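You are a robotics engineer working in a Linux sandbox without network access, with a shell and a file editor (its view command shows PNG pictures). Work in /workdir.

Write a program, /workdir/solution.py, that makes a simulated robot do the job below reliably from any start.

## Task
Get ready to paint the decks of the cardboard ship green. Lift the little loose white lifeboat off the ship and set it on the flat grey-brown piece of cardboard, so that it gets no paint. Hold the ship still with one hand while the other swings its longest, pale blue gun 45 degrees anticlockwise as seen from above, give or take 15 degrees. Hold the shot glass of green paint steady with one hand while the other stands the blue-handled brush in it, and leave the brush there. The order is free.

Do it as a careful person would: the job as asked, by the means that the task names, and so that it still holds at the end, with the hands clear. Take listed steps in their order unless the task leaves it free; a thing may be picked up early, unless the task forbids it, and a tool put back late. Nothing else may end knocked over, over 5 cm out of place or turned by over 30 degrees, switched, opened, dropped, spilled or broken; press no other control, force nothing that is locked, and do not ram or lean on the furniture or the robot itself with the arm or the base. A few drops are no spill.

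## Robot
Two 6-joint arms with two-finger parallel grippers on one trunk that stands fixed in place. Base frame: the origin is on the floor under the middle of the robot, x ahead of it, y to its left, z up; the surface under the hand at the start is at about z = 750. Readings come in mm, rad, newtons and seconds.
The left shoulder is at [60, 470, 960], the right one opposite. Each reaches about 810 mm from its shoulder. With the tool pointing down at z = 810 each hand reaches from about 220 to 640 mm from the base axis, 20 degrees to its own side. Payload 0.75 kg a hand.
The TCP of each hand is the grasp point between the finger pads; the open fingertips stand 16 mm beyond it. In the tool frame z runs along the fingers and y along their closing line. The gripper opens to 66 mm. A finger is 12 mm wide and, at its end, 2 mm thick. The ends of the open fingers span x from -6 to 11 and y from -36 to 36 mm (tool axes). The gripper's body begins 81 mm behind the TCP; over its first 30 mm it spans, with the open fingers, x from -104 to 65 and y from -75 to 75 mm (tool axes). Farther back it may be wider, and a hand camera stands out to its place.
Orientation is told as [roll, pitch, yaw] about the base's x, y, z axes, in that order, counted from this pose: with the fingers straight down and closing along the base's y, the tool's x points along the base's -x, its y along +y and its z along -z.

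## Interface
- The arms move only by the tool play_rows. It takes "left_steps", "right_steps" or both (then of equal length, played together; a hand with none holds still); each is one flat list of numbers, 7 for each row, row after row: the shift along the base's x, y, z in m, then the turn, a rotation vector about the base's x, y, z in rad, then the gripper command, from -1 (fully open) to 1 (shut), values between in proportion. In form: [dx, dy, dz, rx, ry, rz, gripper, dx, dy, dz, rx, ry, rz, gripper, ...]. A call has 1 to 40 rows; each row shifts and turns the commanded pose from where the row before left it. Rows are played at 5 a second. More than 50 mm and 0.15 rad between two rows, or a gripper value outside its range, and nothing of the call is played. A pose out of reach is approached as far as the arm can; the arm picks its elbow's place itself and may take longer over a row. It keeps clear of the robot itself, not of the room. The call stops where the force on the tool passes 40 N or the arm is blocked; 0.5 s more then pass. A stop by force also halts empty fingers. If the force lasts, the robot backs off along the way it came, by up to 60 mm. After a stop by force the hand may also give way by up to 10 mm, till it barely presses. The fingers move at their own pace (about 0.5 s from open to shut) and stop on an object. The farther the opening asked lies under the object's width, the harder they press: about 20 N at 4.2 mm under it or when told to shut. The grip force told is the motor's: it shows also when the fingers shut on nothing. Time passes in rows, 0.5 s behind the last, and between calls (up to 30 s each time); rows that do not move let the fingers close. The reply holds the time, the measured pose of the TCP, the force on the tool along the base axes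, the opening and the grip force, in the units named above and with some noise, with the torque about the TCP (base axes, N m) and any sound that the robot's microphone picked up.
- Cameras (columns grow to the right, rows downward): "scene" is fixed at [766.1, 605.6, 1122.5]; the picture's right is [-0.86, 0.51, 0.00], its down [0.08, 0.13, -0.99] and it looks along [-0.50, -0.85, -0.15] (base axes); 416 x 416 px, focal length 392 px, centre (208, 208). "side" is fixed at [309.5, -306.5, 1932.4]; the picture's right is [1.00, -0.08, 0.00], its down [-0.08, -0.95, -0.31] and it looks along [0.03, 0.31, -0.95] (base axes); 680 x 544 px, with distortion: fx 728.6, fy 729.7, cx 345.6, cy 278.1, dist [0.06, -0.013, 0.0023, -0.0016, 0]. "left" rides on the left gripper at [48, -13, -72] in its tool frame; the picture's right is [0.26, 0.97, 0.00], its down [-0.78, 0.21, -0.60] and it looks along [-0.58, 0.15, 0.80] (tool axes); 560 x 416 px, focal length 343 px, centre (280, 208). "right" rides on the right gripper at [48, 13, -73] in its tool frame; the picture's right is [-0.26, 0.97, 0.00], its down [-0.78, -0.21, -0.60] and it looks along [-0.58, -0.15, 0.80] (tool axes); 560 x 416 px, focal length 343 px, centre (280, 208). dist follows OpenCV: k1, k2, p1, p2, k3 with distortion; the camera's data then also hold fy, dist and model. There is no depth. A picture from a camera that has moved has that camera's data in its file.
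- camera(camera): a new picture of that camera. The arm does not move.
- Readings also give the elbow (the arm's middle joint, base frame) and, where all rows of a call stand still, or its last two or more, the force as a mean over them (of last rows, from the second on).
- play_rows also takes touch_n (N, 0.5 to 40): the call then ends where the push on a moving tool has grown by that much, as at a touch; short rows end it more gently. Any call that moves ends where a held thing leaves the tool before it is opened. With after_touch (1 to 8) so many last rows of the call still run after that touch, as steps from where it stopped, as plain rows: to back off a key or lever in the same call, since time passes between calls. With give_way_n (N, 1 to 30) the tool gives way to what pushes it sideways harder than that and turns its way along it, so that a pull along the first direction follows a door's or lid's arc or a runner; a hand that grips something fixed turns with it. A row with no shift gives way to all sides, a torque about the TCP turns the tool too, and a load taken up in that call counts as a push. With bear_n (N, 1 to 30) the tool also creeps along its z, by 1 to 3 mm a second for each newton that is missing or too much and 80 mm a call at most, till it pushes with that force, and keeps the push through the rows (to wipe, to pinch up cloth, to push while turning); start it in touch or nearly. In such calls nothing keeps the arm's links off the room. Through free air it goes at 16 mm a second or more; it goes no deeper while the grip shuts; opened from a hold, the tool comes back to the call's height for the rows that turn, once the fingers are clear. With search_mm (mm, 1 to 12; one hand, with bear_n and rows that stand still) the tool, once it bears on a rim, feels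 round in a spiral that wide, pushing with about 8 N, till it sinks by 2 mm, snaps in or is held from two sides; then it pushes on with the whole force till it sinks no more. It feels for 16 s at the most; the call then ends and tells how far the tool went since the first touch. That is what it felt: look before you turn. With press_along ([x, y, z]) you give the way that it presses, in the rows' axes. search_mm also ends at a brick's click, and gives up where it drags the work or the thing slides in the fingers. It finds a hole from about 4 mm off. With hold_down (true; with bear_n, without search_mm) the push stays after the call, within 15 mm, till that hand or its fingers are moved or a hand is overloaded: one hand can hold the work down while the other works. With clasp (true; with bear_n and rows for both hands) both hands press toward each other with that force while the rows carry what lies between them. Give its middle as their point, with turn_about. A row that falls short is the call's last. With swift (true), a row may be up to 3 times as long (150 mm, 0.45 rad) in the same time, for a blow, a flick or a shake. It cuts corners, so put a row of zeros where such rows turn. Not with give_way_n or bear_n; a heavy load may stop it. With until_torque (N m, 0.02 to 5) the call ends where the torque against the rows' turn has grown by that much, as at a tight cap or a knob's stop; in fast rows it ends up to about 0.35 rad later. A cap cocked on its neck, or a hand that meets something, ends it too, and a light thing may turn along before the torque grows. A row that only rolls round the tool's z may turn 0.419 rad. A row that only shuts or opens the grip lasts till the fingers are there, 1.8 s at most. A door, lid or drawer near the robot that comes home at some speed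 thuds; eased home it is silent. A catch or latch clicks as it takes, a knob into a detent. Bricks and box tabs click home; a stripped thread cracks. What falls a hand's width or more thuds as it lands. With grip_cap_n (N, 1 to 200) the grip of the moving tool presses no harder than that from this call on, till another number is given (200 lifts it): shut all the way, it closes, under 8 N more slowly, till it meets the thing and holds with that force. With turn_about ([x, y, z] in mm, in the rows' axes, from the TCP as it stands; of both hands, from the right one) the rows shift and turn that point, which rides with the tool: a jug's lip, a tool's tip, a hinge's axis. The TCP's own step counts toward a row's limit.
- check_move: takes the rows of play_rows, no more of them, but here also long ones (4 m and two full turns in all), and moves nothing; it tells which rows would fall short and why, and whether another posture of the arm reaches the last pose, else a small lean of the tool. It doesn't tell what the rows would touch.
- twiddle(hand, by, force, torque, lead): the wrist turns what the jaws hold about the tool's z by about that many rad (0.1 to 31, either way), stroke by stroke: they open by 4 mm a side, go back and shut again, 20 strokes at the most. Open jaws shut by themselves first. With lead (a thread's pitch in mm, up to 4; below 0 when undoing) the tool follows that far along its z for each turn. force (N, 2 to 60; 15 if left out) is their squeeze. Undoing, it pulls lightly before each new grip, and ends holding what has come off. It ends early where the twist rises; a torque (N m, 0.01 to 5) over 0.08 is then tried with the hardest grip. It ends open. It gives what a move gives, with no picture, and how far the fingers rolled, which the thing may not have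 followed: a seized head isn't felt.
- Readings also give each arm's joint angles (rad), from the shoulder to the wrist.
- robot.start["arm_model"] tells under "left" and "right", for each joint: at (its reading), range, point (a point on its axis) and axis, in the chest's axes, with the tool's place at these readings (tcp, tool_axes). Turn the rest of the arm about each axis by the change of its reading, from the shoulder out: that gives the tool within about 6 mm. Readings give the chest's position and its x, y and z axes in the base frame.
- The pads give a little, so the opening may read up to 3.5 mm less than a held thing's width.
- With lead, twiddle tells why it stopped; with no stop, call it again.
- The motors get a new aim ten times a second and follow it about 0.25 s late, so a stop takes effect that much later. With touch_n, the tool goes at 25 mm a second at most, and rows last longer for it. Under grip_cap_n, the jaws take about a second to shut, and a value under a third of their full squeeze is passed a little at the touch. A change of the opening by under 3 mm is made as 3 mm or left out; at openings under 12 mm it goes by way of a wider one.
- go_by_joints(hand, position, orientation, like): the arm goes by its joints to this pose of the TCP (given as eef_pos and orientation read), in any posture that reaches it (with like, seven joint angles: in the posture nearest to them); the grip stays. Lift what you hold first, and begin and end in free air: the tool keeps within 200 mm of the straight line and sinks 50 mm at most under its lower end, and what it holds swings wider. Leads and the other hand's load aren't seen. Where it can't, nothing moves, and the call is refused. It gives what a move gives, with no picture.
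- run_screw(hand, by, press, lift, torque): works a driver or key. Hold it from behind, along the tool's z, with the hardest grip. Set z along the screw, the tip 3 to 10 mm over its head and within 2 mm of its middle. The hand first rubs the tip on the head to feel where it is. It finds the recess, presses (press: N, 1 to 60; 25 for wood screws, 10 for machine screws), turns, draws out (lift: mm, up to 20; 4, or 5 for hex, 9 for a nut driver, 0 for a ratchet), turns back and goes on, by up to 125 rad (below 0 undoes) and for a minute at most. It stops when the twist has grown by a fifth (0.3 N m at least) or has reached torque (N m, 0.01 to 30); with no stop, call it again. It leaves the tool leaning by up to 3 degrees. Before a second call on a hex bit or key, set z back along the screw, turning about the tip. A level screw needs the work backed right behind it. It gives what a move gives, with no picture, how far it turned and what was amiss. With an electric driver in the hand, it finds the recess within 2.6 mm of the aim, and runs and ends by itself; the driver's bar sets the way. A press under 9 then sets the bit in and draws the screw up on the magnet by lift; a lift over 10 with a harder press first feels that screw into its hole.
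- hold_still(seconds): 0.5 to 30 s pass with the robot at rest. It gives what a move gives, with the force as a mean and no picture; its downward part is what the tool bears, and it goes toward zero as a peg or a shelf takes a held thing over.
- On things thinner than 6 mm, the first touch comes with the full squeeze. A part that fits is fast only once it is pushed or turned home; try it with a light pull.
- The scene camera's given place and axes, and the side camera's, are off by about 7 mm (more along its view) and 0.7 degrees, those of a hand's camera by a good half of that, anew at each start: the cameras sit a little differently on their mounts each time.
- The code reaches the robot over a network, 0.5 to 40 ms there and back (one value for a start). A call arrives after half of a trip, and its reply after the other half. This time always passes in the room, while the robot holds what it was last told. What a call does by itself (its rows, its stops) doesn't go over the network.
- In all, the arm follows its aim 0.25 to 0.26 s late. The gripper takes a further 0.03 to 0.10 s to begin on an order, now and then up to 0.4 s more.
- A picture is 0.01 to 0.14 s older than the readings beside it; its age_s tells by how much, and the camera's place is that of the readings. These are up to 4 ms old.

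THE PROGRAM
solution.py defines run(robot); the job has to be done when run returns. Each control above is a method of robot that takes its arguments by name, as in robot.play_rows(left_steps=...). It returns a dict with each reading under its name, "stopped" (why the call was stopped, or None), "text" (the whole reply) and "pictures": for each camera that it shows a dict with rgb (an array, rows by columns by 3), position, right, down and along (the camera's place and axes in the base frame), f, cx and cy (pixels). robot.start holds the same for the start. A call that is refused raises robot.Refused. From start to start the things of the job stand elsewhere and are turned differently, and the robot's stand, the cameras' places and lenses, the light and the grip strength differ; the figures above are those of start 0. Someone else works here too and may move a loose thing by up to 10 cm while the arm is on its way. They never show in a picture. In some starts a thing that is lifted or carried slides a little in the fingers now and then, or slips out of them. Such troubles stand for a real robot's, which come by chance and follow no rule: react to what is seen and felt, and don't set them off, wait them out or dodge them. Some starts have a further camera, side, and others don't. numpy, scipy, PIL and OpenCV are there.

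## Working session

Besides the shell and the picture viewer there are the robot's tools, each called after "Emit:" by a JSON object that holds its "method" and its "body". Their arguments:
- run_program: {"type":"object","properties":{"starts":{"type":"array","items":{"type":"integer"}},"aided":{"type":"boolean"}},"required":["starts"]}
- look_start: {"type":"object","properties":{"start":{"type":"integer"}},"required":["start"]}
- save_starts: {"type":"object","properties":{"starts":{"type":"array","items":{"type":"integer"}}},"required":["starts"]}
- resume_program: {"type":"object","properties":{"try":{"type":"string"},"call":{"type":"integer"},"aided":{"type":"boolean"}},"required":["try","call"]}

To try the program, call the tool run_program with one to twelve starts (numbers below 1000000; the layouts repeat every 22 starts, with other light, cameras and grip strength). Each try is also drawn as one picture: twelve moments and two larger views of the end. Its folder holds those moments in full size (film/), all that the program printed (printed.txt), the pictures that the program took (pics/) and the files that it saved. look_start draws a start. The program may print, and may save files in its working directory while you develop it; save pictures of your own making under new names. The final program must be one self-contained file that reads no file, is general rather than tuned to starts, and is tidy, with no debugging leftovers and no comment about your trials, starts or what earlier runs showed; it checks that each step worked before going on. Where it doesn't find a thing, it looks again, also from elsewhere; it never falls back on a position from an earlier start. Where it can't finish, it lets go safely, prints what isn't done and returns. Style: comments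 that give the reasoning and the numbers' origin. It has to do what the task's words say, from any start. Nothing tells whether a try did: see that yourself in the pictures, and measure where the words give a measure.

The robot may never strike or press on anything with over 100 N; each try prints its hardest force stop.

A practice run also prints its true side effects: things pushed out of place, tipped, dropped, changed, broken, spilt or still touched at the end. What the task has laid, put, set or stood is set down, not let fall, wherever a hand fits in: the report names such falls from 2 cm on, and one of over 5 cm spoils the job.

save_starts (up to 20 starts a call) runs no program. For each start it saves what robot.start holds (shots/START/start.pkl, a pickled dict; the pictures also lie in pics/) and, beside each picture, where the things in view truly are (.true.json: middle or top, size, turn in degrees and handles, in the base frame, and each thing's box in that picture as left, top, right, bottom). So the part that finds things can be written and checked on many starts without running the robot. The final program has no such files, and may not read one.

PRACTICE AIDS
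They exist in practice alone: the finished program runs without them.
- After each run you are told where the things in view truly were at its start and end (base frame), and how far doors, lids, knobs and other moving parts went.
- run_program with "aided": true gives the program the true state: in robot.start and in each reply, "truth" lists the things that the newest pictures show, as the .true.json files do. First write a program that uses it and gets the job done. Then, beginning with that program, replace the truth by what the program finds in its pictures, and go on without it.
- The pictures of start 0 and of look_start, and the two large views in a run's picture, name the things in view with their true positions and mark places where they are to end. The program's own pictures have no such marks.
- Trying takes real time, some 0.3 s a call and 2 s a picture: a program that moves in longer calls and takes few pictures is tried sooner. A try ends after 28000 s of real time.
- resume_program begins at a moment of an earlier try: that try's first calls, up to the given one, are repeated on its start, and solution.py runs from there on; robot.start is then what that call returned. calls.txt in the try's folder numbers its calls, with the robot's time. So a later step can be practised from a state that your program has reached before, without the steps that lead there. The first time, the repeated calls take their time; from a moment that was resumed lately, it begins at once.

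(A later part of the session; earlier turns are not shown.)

```bash
cd /workdir; cat src/a_geometry.py src/b_views.py
```

```text
"""Gets the cardboard ship ready for painting: the lifeboat onto the piece of cardboard (the
"panel"), the long gun swung by 45 degrees, and the brush into the glass.

The arms are soft and lie degrees away from their readings, and the things are small. So the
program first calibrates both arms by their own cameras and finds the things in the same
pictures. It looks again from close by before every grasp, and at the result after every step.
If that is not right, the hands let go and the step begins anew from what is then seen.
The fixed cameras are not used: one is not always there, and the other is too coarse.
"""
import itertools
from collections import namedtuple

import cv2
import numpy as np
from scipy.ndimage import map_coordinates
from scipy.optimize import least_squares
from scipy.spatial.transform import Rotation


class Trouble(Exception):
    """A step did not work; the text says what was seen or felt."""


# --------------------------------------------------------------------------------------
# Geometry. Lengths are in mm and angles in rad, in the base frame unless said otherwise.
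# --------------------------------------------------------------------------------------

DEG = np.pi / 180
UP = np.array([0.0, 0.0, 1.0])
TOOL_DOWN = np.diag([-1.0, 1.0, -1.0])  # the tool's axes at orientation [0, 0, 0]


def unit(v):
    return np.asarray(v, float) / np.linalg.norm(v)


def turn(vector):
    """Rotation matrix of a rotation vector."""
    return cv2.Rodrigues(np.asarray(vector, float))[0]


def turn_vector(matrix):
    return Rotation.from_matrix(matrix).as_rotvec()


def about_y(angle):
    c, s = np.cos(angle), np.sin(angle)
    return np.array([[c, 0, s], [0, 1, 0], [-s, 0, c]])


def about_z(angle):
    c, s = np.cos(angle), np.sin(angle)
    return np.array([[c, -s, 0], [s, c, 0], [0, 0, 1]])


def level(azimuth):
    """Horizontal unit vector."""
    return np.array([np.cos(azimuth), np.sin(azimuth), 0.0])


def azimuth_of(v):
    return np.arctan2(v[1], v[0])


def wrap(angle):
    return (angle + np.pi) % (2 * np.pi) - np.pi


def aim(azimuth, tilt, roll=0.0):
    """Tool axes for fingers that lean by tilt from straight down toward azimuth. Without
    roll they close level, and the hand's camera is on the low, near side."""
    return about_z(azimuth) @ about_y(-tilt) @ about_z(roll) @ TOOL_DOWN


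class Pose(namedtuple("Pose", "p R")):
    """Origin and axes of a frame."""

    def to_base(self, points):
        return np.asarray(points, float) @ self.R.T + self.p

    def to_own(self, points):
        return (np.asarray(points, float) - self.p) @ self.R

    def carry(self, own):
        """The pose in the base frame of a frame that is fixed in this one."""
        return Pose(self.to_base(own.p), self.R @ own.R)

    def relate(self, other):
        """The pose of another frame in this one."""
        return Pose(self.to_own(other.p), self.R.T @ other.R)

    def shifted(self, by):
        return Pose(self.p + by, self.R)

    def toward(self, other, share):
        return Pose(self.p + share * (other.p - self.p),
                    turn(share * turn_vector(other.R @ self.R.T)) @ self.R)

    def apart(self, other):
        """Distance and angle between two poses."""
        return np.linalg.norm(other.p - self.p), np.linalg.norm(turn_vector(other.R @ self.R.T))


def pose_with(own_point, base_point, axes):
    """The pose with these axes that brings a point of its own to a point of the base frame."""
    return Pose(np.asarray(base_point, float) - axes @ own_point, axes)


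JOINTS = [0, 1, 3, 4, 5, 6]  # of the seven readings, the third belongs to no joint


class Chain:
    """An arm's kinematics: waist, shoulder, elbow and a spherical wrist (roll, pitch, roll)."""

    def __init__(self, start, hand):
        model = start["arm_model"][hand]
        points = np.array(model["point"])[JOINTS]
        at = np.array(model["at"])[JOINTS]
        mirror = np.sign(model["axis"][0][2])
        upper = points[2] - points[1]
        self.signs = np.array([mirror, 1, 1, mirror, 1, mirror])
        self.limits = np.array(model["range"])[JOINTS]
        self.shoulder = points[1] + np.round(start["chest position"])
        self.upper = np.linalg.norm(upper)
        # The upper arm is cranked: its line from shoulder to elbow leans off the shoulder's angle.
        self.crank = np.arctan2(upper @ level(mirror * at[0]), upper[2]) - at[1]
        self.fore = np.linalg.norm(points[4] - points[2])
        self.hand = np.linalg.norm(model["tcp"] - points[4])

    def links(self, joints):
        """The tool's pose, and a point and the axis of every joint."""
        q = joints * self.signs
        waist = about_z(q[0])
        elbow = self.shoulder + self.upper * (waist @ about_y(q[1] + self.crank))[:, 2]
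        fore = waist @ about_y(q[1] + q[2]) @ about_z(q[3])
        wrist = elbow + self.fore * fore[:, 2]
        tool = fore @ about_y(q[4]) @ about_z(q[5])
        points = np.array([self.shoulder, self.shoulder, elbow, wrist, wrist, wrist])
        axes = np.array([UP, waist[:, 1], waist[:, 1], fore[:, 2], fore[:, 1], tool[:, 2]])
        return Pose(wrist + self.hand * tool[:, 2], tool), points, axes * self.signs[:, None]

    def pose(self, joints):
        return self.links(joints)[0]

    def solve(self, pose):
        """Joint angles with the wrist bent the way it is at the start; None if out of reach."""
        reach = pose.p - self.hand * pose.R[:, 2] - self.shoulder
        cosine = (reach @ reach - self.upper ** 2 - self.fore ** 2) / (2 * self.upper * self.fore)
        if abs(cosine) >= 1:
            return None
        bend, waist = np.arccos(cosine), azimuth_of(reach)
        upper = (np.arctan2(np.hypot(*reach[:2]), reach[2])
                 - np.arctan2(self.fore * np.sin(bend), self.upper + self.fore * cosine))
        rest = (about_z(waist) @ about_y(upper + bend)).T @ pose.R
        wrist = (np.arctan2(rest[1, 2], rest[0, 2]), np.arccos(np.clip(rest[2, 2], -1, 1)),
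                 np.arctan2(rest[2, 1], -rest[2, 0]))
        return self.signs * [waist, upper - self.crank, bend + self.crank, *wrist]

    def ease(self, joints):
        """How far (rad) a posture is from the joints' stops and from a straight elbow or wrist. The
        margins cover the joints' offsets (to 6 degrees in the wrist) and their commands' lead."""
        if joints is None:
            return -np.inf
        stops = np.minimum(joints - self.limits[:, 0], self.limits[:, 1] - joints)
        stops -= [0.08, 0.045, 0.06, 0.13, 0.13, 0.13]
        return min(stops.min(), joints[2] - self.crank - 0.3, joints[4] - 0.3)


# --------------------------------------------------------------------------------------
# Pictures of the hand cameras, and self-calibration.
#
# The fingertips and cameras lie degrees away from where the motors say, far too much for a
# boat 10 mm high. Nearly all of it is a constant offset of each joint and of each camera on
# its mount. The fingers in the picture give the mount. The table's grain and scratches give
# the joints' offsets: a spot must lie at the same place from whichever posture it is seen.
# --------------------------------------------------------------------------------------

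TABLE = 750.0  # told height of the table; the calibration refines it
FULL_GAP = 66.0
TIP = np.array([3.8, 0.0, 16.0])  # middle of the fingers' ends, tool frame
# A finger's outline as its camera sees it (tool frame, y counted from the inner face): the
# edge on the far side, the end, the ridge on the near side. Measured in calibrated pictures.
FINGER_OUTLINE = np.array([[-11.3, 2.5, -14], [-1.4, 0, 16], [9.0, 0, 16], [15.1, 13.2, -14]])
# Ranges of View.tints. Whatever the light, bare cardboard measures (-0.08, -0.33) and white
# cardboard (-0.22, -0.46), both within 0.06; green paint (under -0.65, -0.2 to 0); and the
# brush's handle under -1 in green/blue.
SHADES = {
    "wood": [(-0.16, 0.2), (-0.17, 0.3), (-1.7, 9)],
    "pale": [(-0.42, 0.08), (-0.68, -0.2), (-1.0, 9)],
    "white": [(-0.42, -0.14), (-0.68, -0.37), (-0.7, 9)],
    "green": [(-9, -0.45), (-0.4, 0.5), (-9, 9)],
    "blue": [(-9, 9), (-9, -0.9), (-9, 9)],
}


def finger_outlines(gap):
    return [(FINGER_OUTLINE + [0, gap / 2, 0]) * [1, side, 1] for side in (-1, 1)]


def blur(image, sigma):
    return cv2.GaussianBlur(image, (0, 0), sigma)


def sample(image, pixels):
    """The image, interpolated at an array of (column, row) pairs."""
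    if image.ndim == 3:
        return np.stack([sample(image[..., k], pixels) for k in range(image.shape[2])], -1)
    return map_coordinates(image, [pixels[..., 1], pixels[..., 0]], order=1, mode="nearest")


class Patch:
    """A level grid of square cells; columns run along x and rows along y."""

    def __init__(self, low, high, cell=1.0):
        self.low, self.cell = np.array(low[:2], float), cell
        self.size = tuple(int(n) for n in np.ceil((np.array(high[:2]) - self.low) / cell))

    def places(self, cells, z):
        cells = np.asarray(cells, float)
        return np.insert(self.low + cells * self.cell, 2, z, axis=-1)


class View:
    """A picture of a hand's camera with the joint readings that go with it."""

    def __init__(self, hand, picture, joints, gap):
        self.hand, self.joints, self.gap = hand, joints, gap
        self.rgb = picture["rgb"]
        # Pixel centres have whole numbers here, hence the half pixel.
        self.focal, self.centre = picture["f"], np.array([picture["cx"], picture["cy"]]) - 0.5
        self.told = Pose(np.array(picture["position"]), Rotation.from_matrix(
            np.c_[picture["right"], picture["down"], picture["along"]]).as_matrix())
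        self.slack = np.zeros(6)  # what the arm's model leaves unexplained: a shift and a turn
        self.camera = self.told
        self.free = np.ones(self.rgb.shape[:2], np.uint8)  # 0 where the fingers hide the room
        # In logarithms, light and shade only add the same to all three colours, and a
        # camera's colour cast only adds a constant to each.
        self.log = np.log(self.rgb.astype(np.float32) + 6)
        self.wood = np.zeros(3, np.float32)  # the table's colour in this camera

    def pixels(self, points, camera=None):
        own = (camera or self.camera).to_own(points)
        return own[..., :2] / np.maximum(own[..., 2:], 1e-3) * self.focal + self.centre

    def sees(self, points):
        """Which points lie in the picture and are not behind a finger."""
        u = np.round(self.pixels(points))
        inside = ((u >= 2) & (u < np.array(self.free.shape[::-1]) - 2)).all(-1)
        u = np.where(inside[..., None], u, 0).astype(int)
        return inside & (self.free[u[..., 1], u[..., 0]] > 0)

    def mask_fingers(self, mount):
        for outline in finger_outlines(self.gap):
            u = self.pixels(outline, mount)
            corners = [u[1] + 900 * unit(u[0] - u[1]), u[1], u[2], u[2] + 900 * unit(u[3] - u[2])]
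            cv2.fillPoly(self.free, [np.round(corners).astype(np.int32)], 0)
        self.free = cv2.erode(self.free, np.ones((9, 9), np.uint8))

    def from_above(self, image, patch, z):
        """The image redrawn on a patch at height z; 0 where the picture does not reach."""
        to_rays = np.c_[patch.cell * np.eye(3, 2), [*patch.low, z] - self.camera.p]
        lens = np.c_[self.focal * np.eye(3, 2), [*self.centre, 1]]
        to_pixels = lens @ self.camera.R.T @ to_rays
        redrawn = cv2.warpPerspective(image, to_pixels, patch.size,
                                      flags=cv2.INTER_LINEAR | cv2.WARP_INVERSE_MAP)
        rows, columns = np.ogrid[:patch.size[1], :patch.size[0]]
        redrawn[to_pixels[2, 0] * columns + to_pixels[2, 1] * rows + to_pixels[2, 2] <= 0] = 0
        return redrawn

    def seen_from_above(self, patch, z, coarsest=2.6):
        """The patch's cells that the picture shows with pixels of at most that many mm."""
        rows, columns = np.ogrid[:patch.size[1], :patch.size[0]]
        x, y = patch.low[0] + columns * patch.cell, patch.low[1] + rows * patch.cell
        eye = self.camera.p
        far2 = (x - eye[0]) ** 2 + (y - eye[1]) ** 2 + (z - eye[2]) ** 2
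        sharp = far2 < coarsest * self.focal * (eye[2] - z)
        return (self.from_above(self.free.astype(np.float32), patch, z) > 0.99) & sharp

    def tints(self, sigma):
        """Log red/green, green/blue and brightness, each counted from the table's. The first
        two depend neither on the light's strength nor on the camera's colour cast."""
        red, green, blue = cv2.split(blur(self.log, sigma) - self.wood)
        return red - green, green - blue, green

    def shade(self, name):
        """From 0 to 1, how well each pixel fits one of the SHADES."""
        fit = 1.0
        for tint, (low, high) in zip(self.tints(0.8), SHADES[name]):
            fit = np.minimum(fit, np.minimum(tint - low, high - tint) / 0.08 + 0.5)
        return np.maximum(fit, 0)

    def edge_field(self, sigma):
        """Cosine and sine of twice the edges' angle, times a strength that is full for any edge
        well over the grain (0.02 a pixel), and smoothed over sigma pixels."""
        smooth = blur(self.log, 0.8)
        dx, dy = (cv2.Sobel(smooth, -1, k, 1 - k, scale=1 / 8) for k in (1, 0))
        xx, yy, xy = (dx * dx).mean(2), (dy * dy).mean(2), (dx * dy).mean(2)
        field = np.dstack([yy - xx, -2 * xy]) * (self.free / (xx + yy + 0.02 ** 2))[..., None]
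        return blur(field.astype(np.float32), sigma)

    def slope_field(self, sigma):
        """The way in which the picture's blue gets brighter, likewise full length at any edge."""
        smooth = blur(self.log[..., 2], 0.8)
        slope = np.dstack([cv2.Sobel(smooth, -1, k, 1 - k, scale=1 / 8) for k in (1, 0)])
        scale = self.free / np.sqrt((slope ** 2).sum(2) + 0.02 ** 2)
        return blur(slope * scale[..., None], sigma)


WORK_AREA = Patch((160, -520), (800, 330))  # the table from the robot's stand to past its reach


class Grain:
    """The table's fine texture in one view, seen from above and evened out in contrast."""
    HALF = 20  # half the side of a matched square: it holds a few scratches or specks

    def __init__(self, view, z):
        self.view, self.z, self.camera = view, z, view.camera
        # Bare table: scratches in it count, but not the rims of things that stand higher.
        bare = (view.shade("wood") > 0.5).astype(np.float32)
        bare = cv2.erode(cv2.morphologyEx(bare, cv2.MORPH_CLOSE, np.ones((7, 7))), np.ones((9, 9)))
        mask = view.seen_from_above(WORK_AREA, z) & (view.from_above(bare, WORK_AREA, z) > 0.99)
        mask = mask.astype(np.float32)
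        grey = view.from_above(blur(view.log.mean(2), 0.5), WORK_AREA, z)

        def mean(image, sigma):
            return blur(image * mask, sigma) / (blur(mask, sigma) + 1e-4)

        fine = (mean(grey, 0.9) - mean(grey, 3.5)) * mask
        fine -= 0.8 * cv2.blur(fine, (1, 31)) * mask  # long streaks match anywhere along y
        self.image = np.clip(fine / (np.sqrt(mean(fine ** 2, 12)) + 1e-3), -4, 4)
        self.cover = cv2.blur(mask, (2 * self.HALF, 2 * self.HALF))

    def overlap(self, other):
        return np.count_nonzero((self.cover[::10, ::10] > 0.8) & (other.cover[::10, ::10] > 0.8))

    def rays(self, cells):
        return self.camera.to_own(WORK_AREA.places(cells, self.z))

    def match(self, other, reach):
        """Rays of both cameras to the same spots, sought within reach; None if too few agree."""
        h, edge, pairs = self.HALF, self.HALF + reach, []
        for y in range(edge, self.image.shape[0] - edge, 22):
            for x in range(edge, self.image.shape[1] - edge, 22):
                if self.cover[y, x] < 0.8 or other.cover[y, x] < 0.6:
                    continue
                square = self.image[y - h:y + h + 1, x - h:x + h + 1]
                field = other.image[y - edge:y + edge + 1, x - edge:x + edge + 1] + 1e-3
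                fit = cv2.matchTemplate(field, square, cv2.TM_CCORR_NORMED)
                _, best, _, (i, j) = cv2.minMaxLoc(fit)
                if 0.25 < best < 1 and 0 < i < 2 * reach and 0 < j < 2 * reach:
                    pairs.append([x, y, x + i - reach + peak_shift(fit[j, i - 1:i + 2]),
                                  y + j - reach + peak_shift(fit[j - 1:j + 2, i])])
        if len(pairs) < 9:
            return None
        # The table is flat, so the right matches share one homography; chance ones don't.
        pairs = np.array(pairs)
        _, agree = cv2.findHomography(pairs[:, :2], pairs[:, 2:], cv2.RANSAC, 0.5 + reach / 30)
        if agree is None or agree.sum() < max(9, 0.25 * len(pairs)):
            return None
        pairs = pairs[agree.ravel() > 0]
        return self.rays(pairs[:, :2]), other.rays(pairs[:, 2:])


def peak_shift(three):
    """Where the parabola through three values peaks, counted from the middle one."""
    return (three[0] - three[2]) / (2 * (three[0] + three[2] - 2 * three[1]) - 1e-9)


def nudged(pose, twist, about=None):
    """The pose shifted by twist[:3] and turned by twist[3:] about a point (its origin if none)."""
    about = pose.p if about is None else about
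    spin = turn(twist[3:])
    return Pose(about + spin @ (pose.p - about) + twist[:3], spin @ pose.R)


def mount_from_fingers(views, chain):
    """The camera's pose in the tool frame, from the open fingers' outline against the table."""
    view = views[0]
    told = chain.pose(view.joints).relate(view.told)
    # The fingers stay put while the room moves behind them, so they alone stay dark.
    red = np.percentile([v.log[..., 0] for v in views], 75, axis=0)
    red = np.exp(blur(red.astype(np.float32), 0.6))
    edges = [(outline[k], outline[k + 1], outline.mean(0))
             for outline in finger_outlines(FULL_GAP) for k in range(3)]
    spread = np.array([5.0] * 3 + [0.4 * DEG] * 3)  # as told for the hand cameras
    twist = np.zeros(6)
    for reach in (45, 25, 10, 4):  # pixels; 5 mm at the fingers are 20 of them
        mount, found = nudged(told, twist), []
        steps = np.arange(-reach, reach + 0.1, 0.25)
        for a, b, middle in edges:
            u = view.pixels(np.linspace(a, b, 14)[2:-2], mount)
            normal = unit(u[-1] - u[0])[::-1] * [-1, 1]
            normal *= np.sign(normal @ (u[0] - view.pixels(middle, mount)))
            profile = sample(red, u[:, None] + steps[:, None] * normal)
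            rise = profile[:, 6:] - profile[:, :-6]
            found.append(u + steps[3:-3][rise.argmax(1)][:, None] * normal)

        def misfit(x):
            gaps = []
            for (a, b, _), points in zip(edges, found):
                u = view.pixels([a, b], nudged(told, x))
                gaps.append((points - u[0]) @ (unit(u[1] - u[0])[::-1] * [-1, 1]))
            return np.r_[np.concatenate(gaps) / (reach / 4), x / spread]

        fit = least_squares(misfit, twist, loss="cauchy", x_scale=spread)
        twist = fit.x
    if np.median(np.abs(fit.fun[:-6])) > 1:
        raise Trouble(f"the {view.hand} camera does not show its fingers clearly")
    return nudged(told, twist)


class Calibration:
    """Joint offsets, camera mounts and the table's height, fitted to all views so far."""
    # Expected sizes: the joints' offsets (mostly in the wrist), then a shift of the mount and
    # its turn about the fingertips (the fingers have fixed all but that turn).
    ARM_SPREAD = np.r_[np.array([1.5, 1, 1, 4, 3, 3]) * DEG, [0.3] * 3, [0.3 * DEG] * 3]
    # The joints are read to 0.001 rad, which leaves each view this much play of its own.
    VIEW_SPREAD = np.r_[[0.4] * 3, [0.06 * DEG] * 3]
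    TABLE_SPREAD = 2.0
    MATCH_SPREAD = 0.4  # about half a pixel on the table

    def __init__(self, chains):
        self.chains = chains
        self.errors = {hand: np.zeros(12) for hand in chains}
        self.mounts, self.wood = {}, {}
        self.table = TABLE
        self.views, self.grains, self.links = [], {}, {}
        self.doubt = None  # covariance of the errors

    def offsets(self, hand):
        return self.errors[hand][:6]

    def mount(self, hand):
        return nudged(self.mounts[hand], self.errors[hand][6:], TIP)

    def place(self, view):
        """Sets the view's camera; returns how it moves (shift, turn) with the arm's 12 errors."""
        tool, points, axes = self.chains[view.hand].links(view.joints + self.offsets(view.hand))
        view.camera = nudged(tool.carry(self.mount(view.hand)), view.slack)
        pivots = np.r_[points, [tool.to_base(TIP)] * 3]
        axes = np.r_[axes, tool.R.T]
        turns = np.c_[np.cross(axes, view.camera.p - pivots), axes]
        return np.r_[turns[:6], np.c_[tool.R.T, np.zeros((3, 3))], turns[6:]].T

    def tool_in(self, view):
        """Where the tool truly was when the view was taken."""
        mount = self.mount(view.hand)
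        return pose_with(mount.p, view.camera.p, view.camera.R @ mount.R.T)

    def start(self, views):
        """Calibrates from scratch; the search narrows as the offsets become known."""
        self.views = list(views)
        for hand, chain in self.chains.items():
            own = [view for view in views if view.hand == hand]
            self.mounts[hand] = mount_from_fingers(own, chain)
            for view in own:
                view.mask_fingers(self.mount(hand))
                self.place(view)
            # The things cover little of the work area, so its median colour is the table's.
            colours = [view.from_above(view.log, WORK_AREA, TABLE)[
                view.seen_from_above(WORK_AREA, TABLE, 1.5)] for view in own]
            self.wood[hand] = np.median(np.concatenate(colours), 0)
            for view in own:
                view.wood = self.wood[hand]
        for reach in (45, 25, 8, 3):  # 6 degrees of error move a spot 400 mm away by 42 mm
            self.grains = {view: Grain(view, self.table) for view in views}
            self.links = {}
            for a, b in itertools.combinations(views, 2):
                self.link(a, b, reach)
            self.adjust(reach / 8)

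    def add(self, view):
        """Places a later view by the arm's model and refines both by the table in it."""
        view.wood = self.wood[view.hand]
        view.mask_fingers(self.mount(view.hand))
        self.place(view)
        grain = Grain(view, self.table)
        best = sorted(self.grains, key=lambda other: -grain.overlap(self.grains[other]))[:6]
        self.grains[view] = grain
        if sum(self.link(view, other, 7) for other in best):
            self.views.append(view)
            self.adjust(self.MATCH_SPREAD)
        else:
            del self.grains[view]

    def link(self, a, b, reach):
        rays = self.grains[a].match(self.grains[b], reach)
        if rays is not None:
            self.links[a, b] = rays
        return rays is not None

    def landing(self, view, rays):
        """Where rays meet the table, and how that moves with the camera and the table's height."""
        arms = rays @ view.camera.R.T
        arms *= (self.table - view.camera.p[2]) / arms[:, 2:]
        slope = arms[:, :2] / arms[:, 2:]
        by_shift = np.concatenate([np.tile(np.eye(2), (len(rays), 1, 1)), -slope[..., None]], 2)
        by_turn = np.cross(arms[:, None], by_shift)
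        return view.camera.p[:2] + arms[:, :2], np.concatenate([by_shift, by_turn], 2), slope

    def adjust(self, tolerance):
        """Gauss-Newton on all links; matches that miss by more than the tolerance count less."""
        hands, count = list(self.chains), len(self.views)
        first = {view: 6 * k for k, view in enumerate(self.views)}
        spread = np.r_[np.tile(self.VIEW_SPREAD, count), self.TABLE_SPREAD,
                       np.tile(self.ARM_SPREAD, len(hands))]
        size = 6 * count + 1
        for round_ in range(8 if tolerance > self.MATCH_SPREAD else 3):
            chain_rule = np.eye(size, len(spread))
            for view, k in first.items():
                column = size + 12 * hands.index(view.hand)
                chain_rule[k:k + 6, column:column + 12] = self.place(view)
            normal, gradient = np.zeros((size, size)), np.zeros(size)
            soft = max(self.MATCH_SPREAD, tolerance * 4 * 0.5 ** round_)
            for (a, b), (rays_a, rays_b) in self.links.items():
                spot_a, move_a, slope_a = self.landing(a, rays_a)
                spot_b, move_b, slope_b = self.landing(b, rays_b)
                miss = spot_a - spot_b
                weight = (soft ** 2 + (miss ** 2).sum(1))[:, None] ** -0.5
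                move = np.concatenate([move_a, -move_b, (slope_a - slope_b)[..., None]], 2)
                move = (move * weight[..., None]).reshape(-1, 13)
                index = np.r_[first[a]:first[a] + 6, first[b]:first[b] + 6, size - 1]
                normal[np.ix_(index, index)] += move.T @ move
                gradient[index] += move.T @ (miss * weight).ravel()
            x = np.concatenate([v.slack for v in self.views] + [[self.table - TABLE]]
                               + [self.errors[hand] for hand in hands])
            normal = chain_rule.T @ normal @ chain_rule + np.diag(spread ** -2)
            x -= np.linalg.solve(normal, chain_rule.T @ gradient + x / spread ** 2)
            self.table = TABLE + x[size - 1]
            for k, hand in enumerate(hands):
                self.errors[hand] = x[size + 12 * k:size + 12 * k + 12]
            for view, k in first.items():
                view.slack = x[k:k + 6]
        for view in self.views:
            self.place(view)
        self.doubt = np.linalg.inv(normal)[size:, size:]

    def uncertainty(self, hand, joints):
        """Standard deviation (mm) of the fingertips' place in that posture."""
        tool, points, axes = self.chains[hand].links(joints)
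        move = np.cross(axes, tool.to_base(TIP) - points).T
        k = 12 * list(self.chains).index(hand)
        return np.sqrt(np.trace(move @ self.doubt[k:k + 6, k:k + 6] @ move.T))
```

```bash
cd /workdir; cat src/c_things.py src/d_room.py
```

```text
# --------------------------------------------------------------------------------------
# Finding things: roughly by their colours, then finely by their edges.
#
# A thing's own frame stands on what the thing stands on, with x toward its bow or bristles
# and z up. All sizes were measured in calibrated close-ups.
# --------------------------------------------------------------------------------------

def rectangle(x0, x1, y0, y1):
    return np.mgrid[x0:x1:0.5, y0:y1:0.5].reshape(2, -1).T + 0.25


def ring(inner, outer):
    points = rectangle(-outer, outer, -outer, outer)
    radius = np.linalg.norm(points, axis=1)
    return points[(inner <= radius) & (radius <= outer)]


def border(half_x, half_y, width):
    points = rectangle(-half_x - width, half_x + width, -half_y - width, half_y + width)
    return points[(np.abs(points) > [half_x, half_y]).any(1)]


def standing(x, y, z, yaw):
    return Pose(np.array([x, y, z], float), about_z(yaw))


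def heading(pose):
    return azimuth_of(pose.R[:, 0])


class Colours:
    """Level areas of a thing: (shade, height, points, weight). A negative weight marks where
    the shade must not be. Seen from above at the right height, all views agree on them.
    A cell counts for a pose or against it; one that no view shows counts neither way."""

    def __init__(self, *areas):
        self.areas = areas
        self.radius = max(np.linalg.norm(points, axis=1).max() for _, _, points, _ in areas)
        self.weight = sum(abs(weight) for *_, weight in areas)

    def spot(self, views, centre, reach, yaws, cell):
        """The best pose within reach (x, y) of the centre, and its fit, which is 1 at best."""
        half = int(self.radius / cell) + 1
        extent = np.array(reach) + half * cell
        patch = Patch(centre[:2] - extent, centre[:2] + extent + cell, cell)
        maps = {}
        for shade, z in {area[:2] for area in self.areas}:
            total, count = np.zeros((2, *patch.size[::-1]), np.float32)
            for view in views:
                seen = view.seen_from_above(patch, centre[2] + z, 3.5)
                if seen.any():
                    image = 2 * blur(view.shade(shade), cell / 2) - 1
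                    total += seen * view.from_above(image, patch, centre[2] + z)
                    count += seen
            maps[shade, z] = total / np.maximum(count, 1)
        bins = (np.arange(-half, half + 2) - 0.5) * cell
        best = None, -np.inf
        for yaw in yaws:
            kernels = dict.fromkeys(maps, 0)
            for shade, z, points, weight in self.areas:
                x, y = about_z(yaw)[:2, :2] @ points[::1 + int(cell ** 2)].T
                share = np.histogram2d(y, x, (bins, bins))[0] / len(x)
                kernels[shade, z] += weight / self.weight * share
            fits = sum(cv2.matchTemplate(maps[key], kernels[key].astype(np.float32), cv2.TM_CCORR)
                       for key in maps)
            _, fit, _, place = cv2.minMaxLoc(fits)
            if fit > best[1]:
                best = standing(*patch.places(np.add(place, half), centre[2]), yaw), fit
        return best


class Lines:
    """Points along a thing's lines, to be laid over pictures. A subclass says what shows there."""

    def __init__(self, lines, spacing):
        points, ways, owners = [], [], []
        for owner, line in enumerate(lines):
            for a, b in zip(np.array(line[:-1], float), line[1:]):
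                count = max(1, round(np.linalg.norm(b - a) / spacing))
                points += [a + (b - a) * (k + 0.5) / count for k in range(count)]
                ways += [unit(b - a)] * count
                owners += [owner] * count
        self.points, self.ways, self.owners = np.array(points), np.array(ways), np.array(owners)
        self.radius = np.sqrt((self.points[:, :2] ** 2).sum(1).mean())

    def laid(self, view, origins, axes, radii=0.0):
        """For each of the origins: the points' pixels, the lines' angles there, and pixels per mm.
        Of a rod with some radius, the camera sees the near side."""
        points, ways = origins + self.points @ axes.T, self.ways @ axes.T
        near = np.cross(np.cross(ways, view.camera.p - points.mean(0)), ways)
        points = points + near * (radii / np.linalg.norm(near, axis=1))[:, None]
        u = view.pixels(points)
        way = view.pixels(points + ways) - u
        depth = np.maximum(view.camera.to_own(points)[..., 2], 1)
        return u, np.arctan2(way[..., 1], way[..., 0]), view.focal / depth

    def fits(self, views, pose, shifts, turns, step):
        """For each turn and shift from the pose, how much of the lines the views show (0 to 1)."""
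        total, count = np.zeros((len(turns), len(shifts))), 0
        points, origins = pose.to_base(self.points), pose.p + shifts[:, None]
        for view in views:
            seen = points[view.sees(points)]
            if len(seen) < 0.1 * len(points):
                continue
            count += max(len(seen), 0.5 * len(points))  # a glimpse of a part can't fit in full
            scale = view.focal / np.linalg.norm(seen - view.camera.p, axis=1).mean()
            field = self.field(view, step, scale)
            for k, angle in enumerate(turns):
                total[k] += self.shown(view, field, origins, pose.R @ about_z(angle))
        return total / max(count, 1)

    def fit(self, views, pose, reach=(0, 0, 0), swing=0.0, step=0.3, toll=0.0):
        """The best pose within reach (along its own axes) and swing (about its own z) of the
        given one, on ever finer grids; and its fit, less the toll for each mm that it lies off."""
        start, limits = pose, np.array([*reach, swing * self.radius])
        while True:
            *ranges, arcs = (step * np.arange(-n, n + 1) for n in np.ceil(limits / step))
            shifts = np.array(list(itertools.product(*ranges))) @ pose.R.T
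            turns = arcs / self.radius
            fits = self.fits(views, pose, shifts, turns, step)
            fits -= toll * np.hypot(np.linalg.norm(pose.p + shifts - start.p, axis=1),
                                    self.radius * heading(start.relate(pose)) + arcs[:, None])
            k, j = np.unravel_index(fits.argmax(), fits.shape)
            if fits.max() > 0:
                pose = Pose(pose.p + shifts[j], pose.R @ about_z(turns[k]))
            if step < 0.4:
                return pose, fits.max()
            limits, step = step * (limits > 0), step / 2


def lookup(field, pixels):
    return cv2.remap(field, pixels.astype(np.float32), None, cv2.INTER_LINEAR)


class Edges(Lines):
    """Polylines along a thing's edges, whichever side of them is the brighter."""

    def field(self, view, step, scale):
        return view.edge_field(max(0.5, 0.4 * step * scale))

    def shown(self, view, field, origins, axes):
        u, angle, _ = self.laid(view, origins, axes)
        found = lookup(field, u)
        return (found[..., 0] * np.cos(2 * angle) + found[..., 1] * np.sin(2 * angle)).sum(1)


class Hull(Lines):
    """A solid between two level outlines. Its white top is brighter than what lies round it,
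    and its overhanging sides are darker: that tells it from the white deck's own edges."""

    def __init__(self, top, bottom):
        sides = np.cross(bottom - top, np.roll(top, -1, 0) - top)
        edges, faces = [], []  # for each edge, the normals of the faces on its left and right
        for k in range(len(top)):
            edges += [(top[k - 1], top[k]), (bottom[k - 1], bottom[k]), (top[k], bottom[k])]
            faces += [(UP, sides[k - 1]), (sides[k - 1], -UP), (sides[k], sides[k - 1])]
        super().__init__(edges, 3)
        self.faces = np.array(faces)[self.owners]

    def field(self, view, step, scale):
        return view.slope_field(max(0.5, 0.4 * step * scale))

    def shown(self, view, field, origins, axes):
        u, angle, _ = self.laid(view, origins, axes)
        found = lookup(field, u)
        leftward = found[..., 0] * np.sin(angle) - found[..., 1] * np.cos(angle)
        facing = np.einsum("ok,pfk->opf", (view.camera.p - origins[:, 0]) @ axes, self.faces) > 0
        contrast = (facing * np.sign(self.faces[..., 2])) @ [1, -1]
        return len(self.points) * (leftward * contrast).sum(1) / np.abs(contrast).sum(1)


class Rods(Lines):
    """Rods that are lower in a tint than what lies on either side, whatever that is: (from, to,
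    width, which tint, typical contrast, weight). A negative weight marks where a rod has ended."""

    def __init__(self, *rods):
        super().__init__([rod[:2] for rod in rods], 2)
        looks = np.array([rod[2:] for rod in rods])[self.owners]
        self.width, self.tint, self.contrast, self.weight = looks.T

    def field(self, view, step, scale):
        sigma = max(0.6, scale * max(0.4 * step, 0.15 * self.width.min()))
        return np.dstack(view.tints(sigma)[:2])

    def shown(self, view, field, origins, axes):
        # The blue handle is round; the barrel and the bristles are 3 to 4 mm thick.
        u, angle, scale = self.laid(view, origins, axes, np.where(self.tint, self.width / 2, 1.5))
        aside = (self.width * scale)[..., None] * np.dstack([-np.sin(angle), np.cos(angle)])
        found = np.array([lookup(field, u + share * aside) for share in (-0.8, -0.15, 0.15, 0.8)])
        found = np.where(self.tint, found[..., 1], found[..., 0])
        depth = np.minimum(found[0], found[3]) - (found[1] + found[2]) / 2
        return np.tanh(np.maximum(depth, 0) / self.contrast) @ self.weight


DECK = 50.0  # height of the aft deck, where the lifeboat lies
# The aft deck, the foredeck and the green bridge, with bare table round the stern.
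SHIP_COLOURS = Colours(("pale", DECK, rectangle(-200, -110, -26, 26), 0.35),
                       ("pale", DECK, rectangle(105, 160, -15, 15), 0.25),
                       ("green", 100, rectangle(-15, 42, 0, 24), 0.4),
                       ("pale", DECK, rectangle(-240, -215, -30, 30), -0.15),
                       ("pale", DECK, rectangle(-200, -130, 42, 60), -0.15),
                       ("pale", DECK, rectangle(-200, -130, -60, -42), -0.15))
SHIP_EDGES = Edges([
    [(-104, 30.4, 50), (-203, 28.2, 52)], [(-104, -29.3, 51), (-203, -32.2, 49)],  # aft rails
    [(-199.1, -30, 53), (-210.1, 29.5, 56)],
    [(-100.4, -29, 52), (-101.1, 29, 52)],  # foot of the deckhouse
    [(-24.2, 15.7, 75), (-18.3, 9.8, 145)], [(-24.7, -12.8, 75), (-21.2, -7.6, 145)],  # tower
    [(3.2, 12.8, 103), (0.1, 10.8, 145)], [(-24, 14.3, 146), (3, 13, 144)],
    [(-17, 26.2, 105), (31, 29.8, 101.5), (34.4, 31.5, 72)],  # bridge
    [(33.2, -27.2, 101), (5, -26.4, 103)], [(42.6, 15, 101), (42.1, -20, 100.4)],
    [(-10, 28.8, 86.4), (35, 32.1, 86)],
    [(90, -26.4, 45.4), (132, -25.6, 47.6)], [(90, 34.6, 44.7), (132, 33.9, 48.3)],  # foredeck
    [(-123.4, 40, 2.5), (-124, 66, 2.5)], [(-120, 70, 2.5), (-92, 70.3, 2.5)],  # feet
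    [(56, 70.5, 3), (84, 71.5, 2.5)],
], 4)
TOWER_EDGES = Edges([[(-22.5, 14.5, 95), (-18.5, 11.7, 140)],
                     [(-23.7, -11.4, 95), (-21.3, -8.4, 140)]], 2)
AFT_DECK = standing(-152, 0, DECK, 0)  # its middle, between the stern and the deckhouse
GUN_PIVOT = np.array([70.5, 3.4, 0.0])  # the gun's frame stands under it


def barrel(radius):
    """A point of the barrel's axis, which rises by 12 degrees, in the gun's frame."""
    return np.array([radius, 0, 95.3 + 0.208 * radius])


RED_GREEN, GREEN_BLUE = 0, 1
BARREL = Rods((barrel(14), barrel(73), 4.4, RED_GREEN, 0.12, 1))

BOAT_TOP = np.array([(23, 0, 10), (13, 8, 10), (-20.5, 8, 10),
                     (-22.5, 0, 10), (-20.5, -8, 10), (13, -8, 10)])
BOAT_BOTTOM = np.array([(18.5, 0, 0), (10, 4.8, 0), (-17.5, 4.8, 0),
                        (-19, 0, 0), (-17.5, -4.8, 0), (10, -4.8, 0)])
BOAT_HULL = Hull(BOAT_TOP, BOAT_BOTTOM)
BOAT_EDGES = Edges([[*BOAT_TOP, BOAT_TOP[0]]], 2)
BOAT_WHITE = np.array(list(itertools.product(range(-17, 13, 3), (-4.5, 0, 4.5), [10])))
BOAT_COLOURS = Colours(("white", 8, rectangle(-20, 18, -6, 6), 1),
                       ("white", 8, border(28, 14, 8), -1))

PANEL = 2.0  # its thickness
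PANEL_COLOURS = Colours(("pale", PANEL, rectangle(-75, 75, -45, 45), 1),
                        ("pale", PANEL, border(77, 47, 15), -0.7))

# Along the brush: blue handle from -127 to 76, steel ferrule, green bristles from 92 to 126.
# Its frame lies on its axis, so that it also serves for the brush in the air.
BRUSH_AXIS = 3.6  # height over the table
BRUSH_TIP, FERRULE = np.array([126.0, 0, 0]), np.array([74.0, 0, 0])
BRUSH_COLOURS = Colours(("blue", 4, rectangle(-125, 76, -2.5, 2.5), 0.7),
                        ("green", 4, rectangle(92, 126, -4, 4), 0.3),
                        ("blue", 4, rectangle(78, 100, -4, 4), -0.2),
                        ("green", 4, rectangle(128, 140, -4, 4), -0.1),
                        ("blue", 4, rectangle(-125, 76, 7, 12), -0.4),
                        ("blue", 4, rectangle(-125, 76, -12, -7), -0.4))
HANDLE, HAIR = (7.2, GREEN_BLUE, 0.9), (9, RED_GREEN, 0.7)
BRISTLES = Rods(((94, 0, 0), (124, 0, 0), *HAIR, 1))
BRUSH_RODS = Rods(((-40, 0, 0), (76, 0, 0), *HANDLE, 1), ((76, 0, 0), (88, 0, 0), *HANDLE, -1),
                  ((94, 0, 0), (124, 0, 0), *HAIR, 1), ((126, 0, 0), (136, 0, 0), *HAIR, -1))
# The handle's end, in a frame of its own at the FERRULE.
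HANDLE_END = Rods(((-30, 0, 0), (0, 0, 0), *HANDLE, 1), ((0, 0, 0), (10, 0, 0), *HANDLE, -1))
# Left in the glass, the brush rests on the rim, 31 degrees from upright. In the glass's frame:
LEANING = Pose(np.array([52.0, 0, 117]), about_y(121 * DEG))
LEANING_HANDLE = Rods((*LEANING.to_base([(70, 0, 0), (10, 0, 0)]), *HANDLE, 1))

GLASS_COLOURS = Colours(("green", 20, ring(0, 16), 1), ("green", 20, ring(25, 36), -1.3))
GLASS_EDGES = Edges([[20.3 * level(angle) + 50 * UP for angle in np.linspace(0, 2 * np.pi, 37)]], 4)


# --------------------------------------------------------------------------------------
# Keeping clear: the things are boxes (x, y and z from and to, in their own frames) and the
# arms are spheres (x, y, z, radius).
# --------------------------------------------------------------------------------------

BOXES = {
    "table": [(-2000, 2000, -2000, 2000, -500, 0)],
    "stand": [(-500, 168, -900, 900, 0, 86)],  # the plate that the arms stand on
    "ship": [(-212, 211, -33, 35, 0, DECK),  # hull
             (-124, -88, -71, 71, 0, 5), (52, 88, -71, 71, 0, 5),  # feet
             (-101, 100, -34, 36, 0, 88), (-18, 45, -29, 33, 0, 105),  # deckhouses, bridge
             (-122, -100, -23, -17, 73, 83), (-122, -100, 11, 18, 73, 83),  # small aft guns
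             (-26, 4, -12, 14, 0, 143), (-31, 10, -15, 17, 143, 210),  # tower, mast and flag
             # The table astern is taken up by a sponge, pots and a jar; the hands stay over them.
             (-405, -326, -10, 95, 0, 36), (-700, -405, -20, 95, 0, 55),
             (-700, -330, -250, -20, 0, 90)],
    "gun": [(-10, 76, -4, 4, 92, 114)],
    "glass": [(-22, 22, -15, 15, 0, 50), (-15, 15, -22, 22, 0, 50)],
    "brush": [(-127, 126, -5, 5, -4, 4)],
}


def hand_spheres(gap):
    """The gripper in its tool frame, from its told size and from pictures. The radii hold a
    margin that grows from nothing at the fingertips to about 6 mm at the body."""
    finger = np.array([(-0.4, 1, 15, 1), (8, 1, 15, 1), (-1, 2, 4, 4.5), (7, 3, 4, 5),
                       (-5, 4, -14, 8), (8, 7, -14, 9), (0, 8, -35, 20), (0, 8, -60, 25)])
    finger += [0, gap / 2, 0, 0]
    body = [(0, y, -92, 33) for y in (-52, -18, 18, 52)]  # the fingers' rail
    body += [(57, 13, -92, 20), (57, -13, -92, 20)]  # the camera, of either hand
    body += [(-55, 0, -118, 28), (-92, 0, -125, 38)]  # the bracket across from it
    body += [(0, 0, z, 46) for z in (-130, -165, -200)]  # motor and wrist
    return np.r_[finger, finger * [1, -1, 1, 1], body]


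def rod(a, b, radius, count):
    return np.c_[np.linspace(a, b, count), np.full(count, radius)]


LOADS = {"lifeboat": rod((-17, 0, 5), (17, 0, 5), 6, 4),
         "brush": rod((-124, 0, 0), (123, 0, 0), 4, 20)}


def moved(spheres, pose):
    return np.c_[pose.to_base(spheres[:, :3]), spheres[:, 3]]


def gap_between(these, those):
    distances = np.linalg.norm(these[:, None, :3] - those[:, :3], axis=2)
    return (distances - these[:, 3:] - those[:, 3]).min()


class Room(dict):
    """The pose of each thing by name, as it was last seen."""

    def clearance(self, spheres, without=()):
        """The least distance from the spheres to the things; negative where they overlap."""
        least = np.inf
        for name, pose in self.items():
            if name in BOXES and name not in without:
                boxes, own = np.array(BOXES[name]), pose.to_own(spheres[:, :3])[:, None]
                outside = np.maximum(boxes[:, 0::2] - own, own - boxes[:, 1::2])
                distance = np.linalg.norm(outside.clip(min=0), axis=2) + outside.max(2).clip(max=0)
                least = min(least, (distance.min(1) - spheres[:, 3]).min())
        return least


def best_of(options, leeway, what):
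    """The first option that has leeway (mm) to spare; else the one that lacks least, as long
    as the margins in the spheres cover that."""
    best, most = None, -5
    for option in options:
        spare = leeway(option)
        if spare >= 0:
            return option
        if spare > most:
            best, most = option, spare
    if best is None:
        raise Trouble(f"there is no room {what}")
    return best
```

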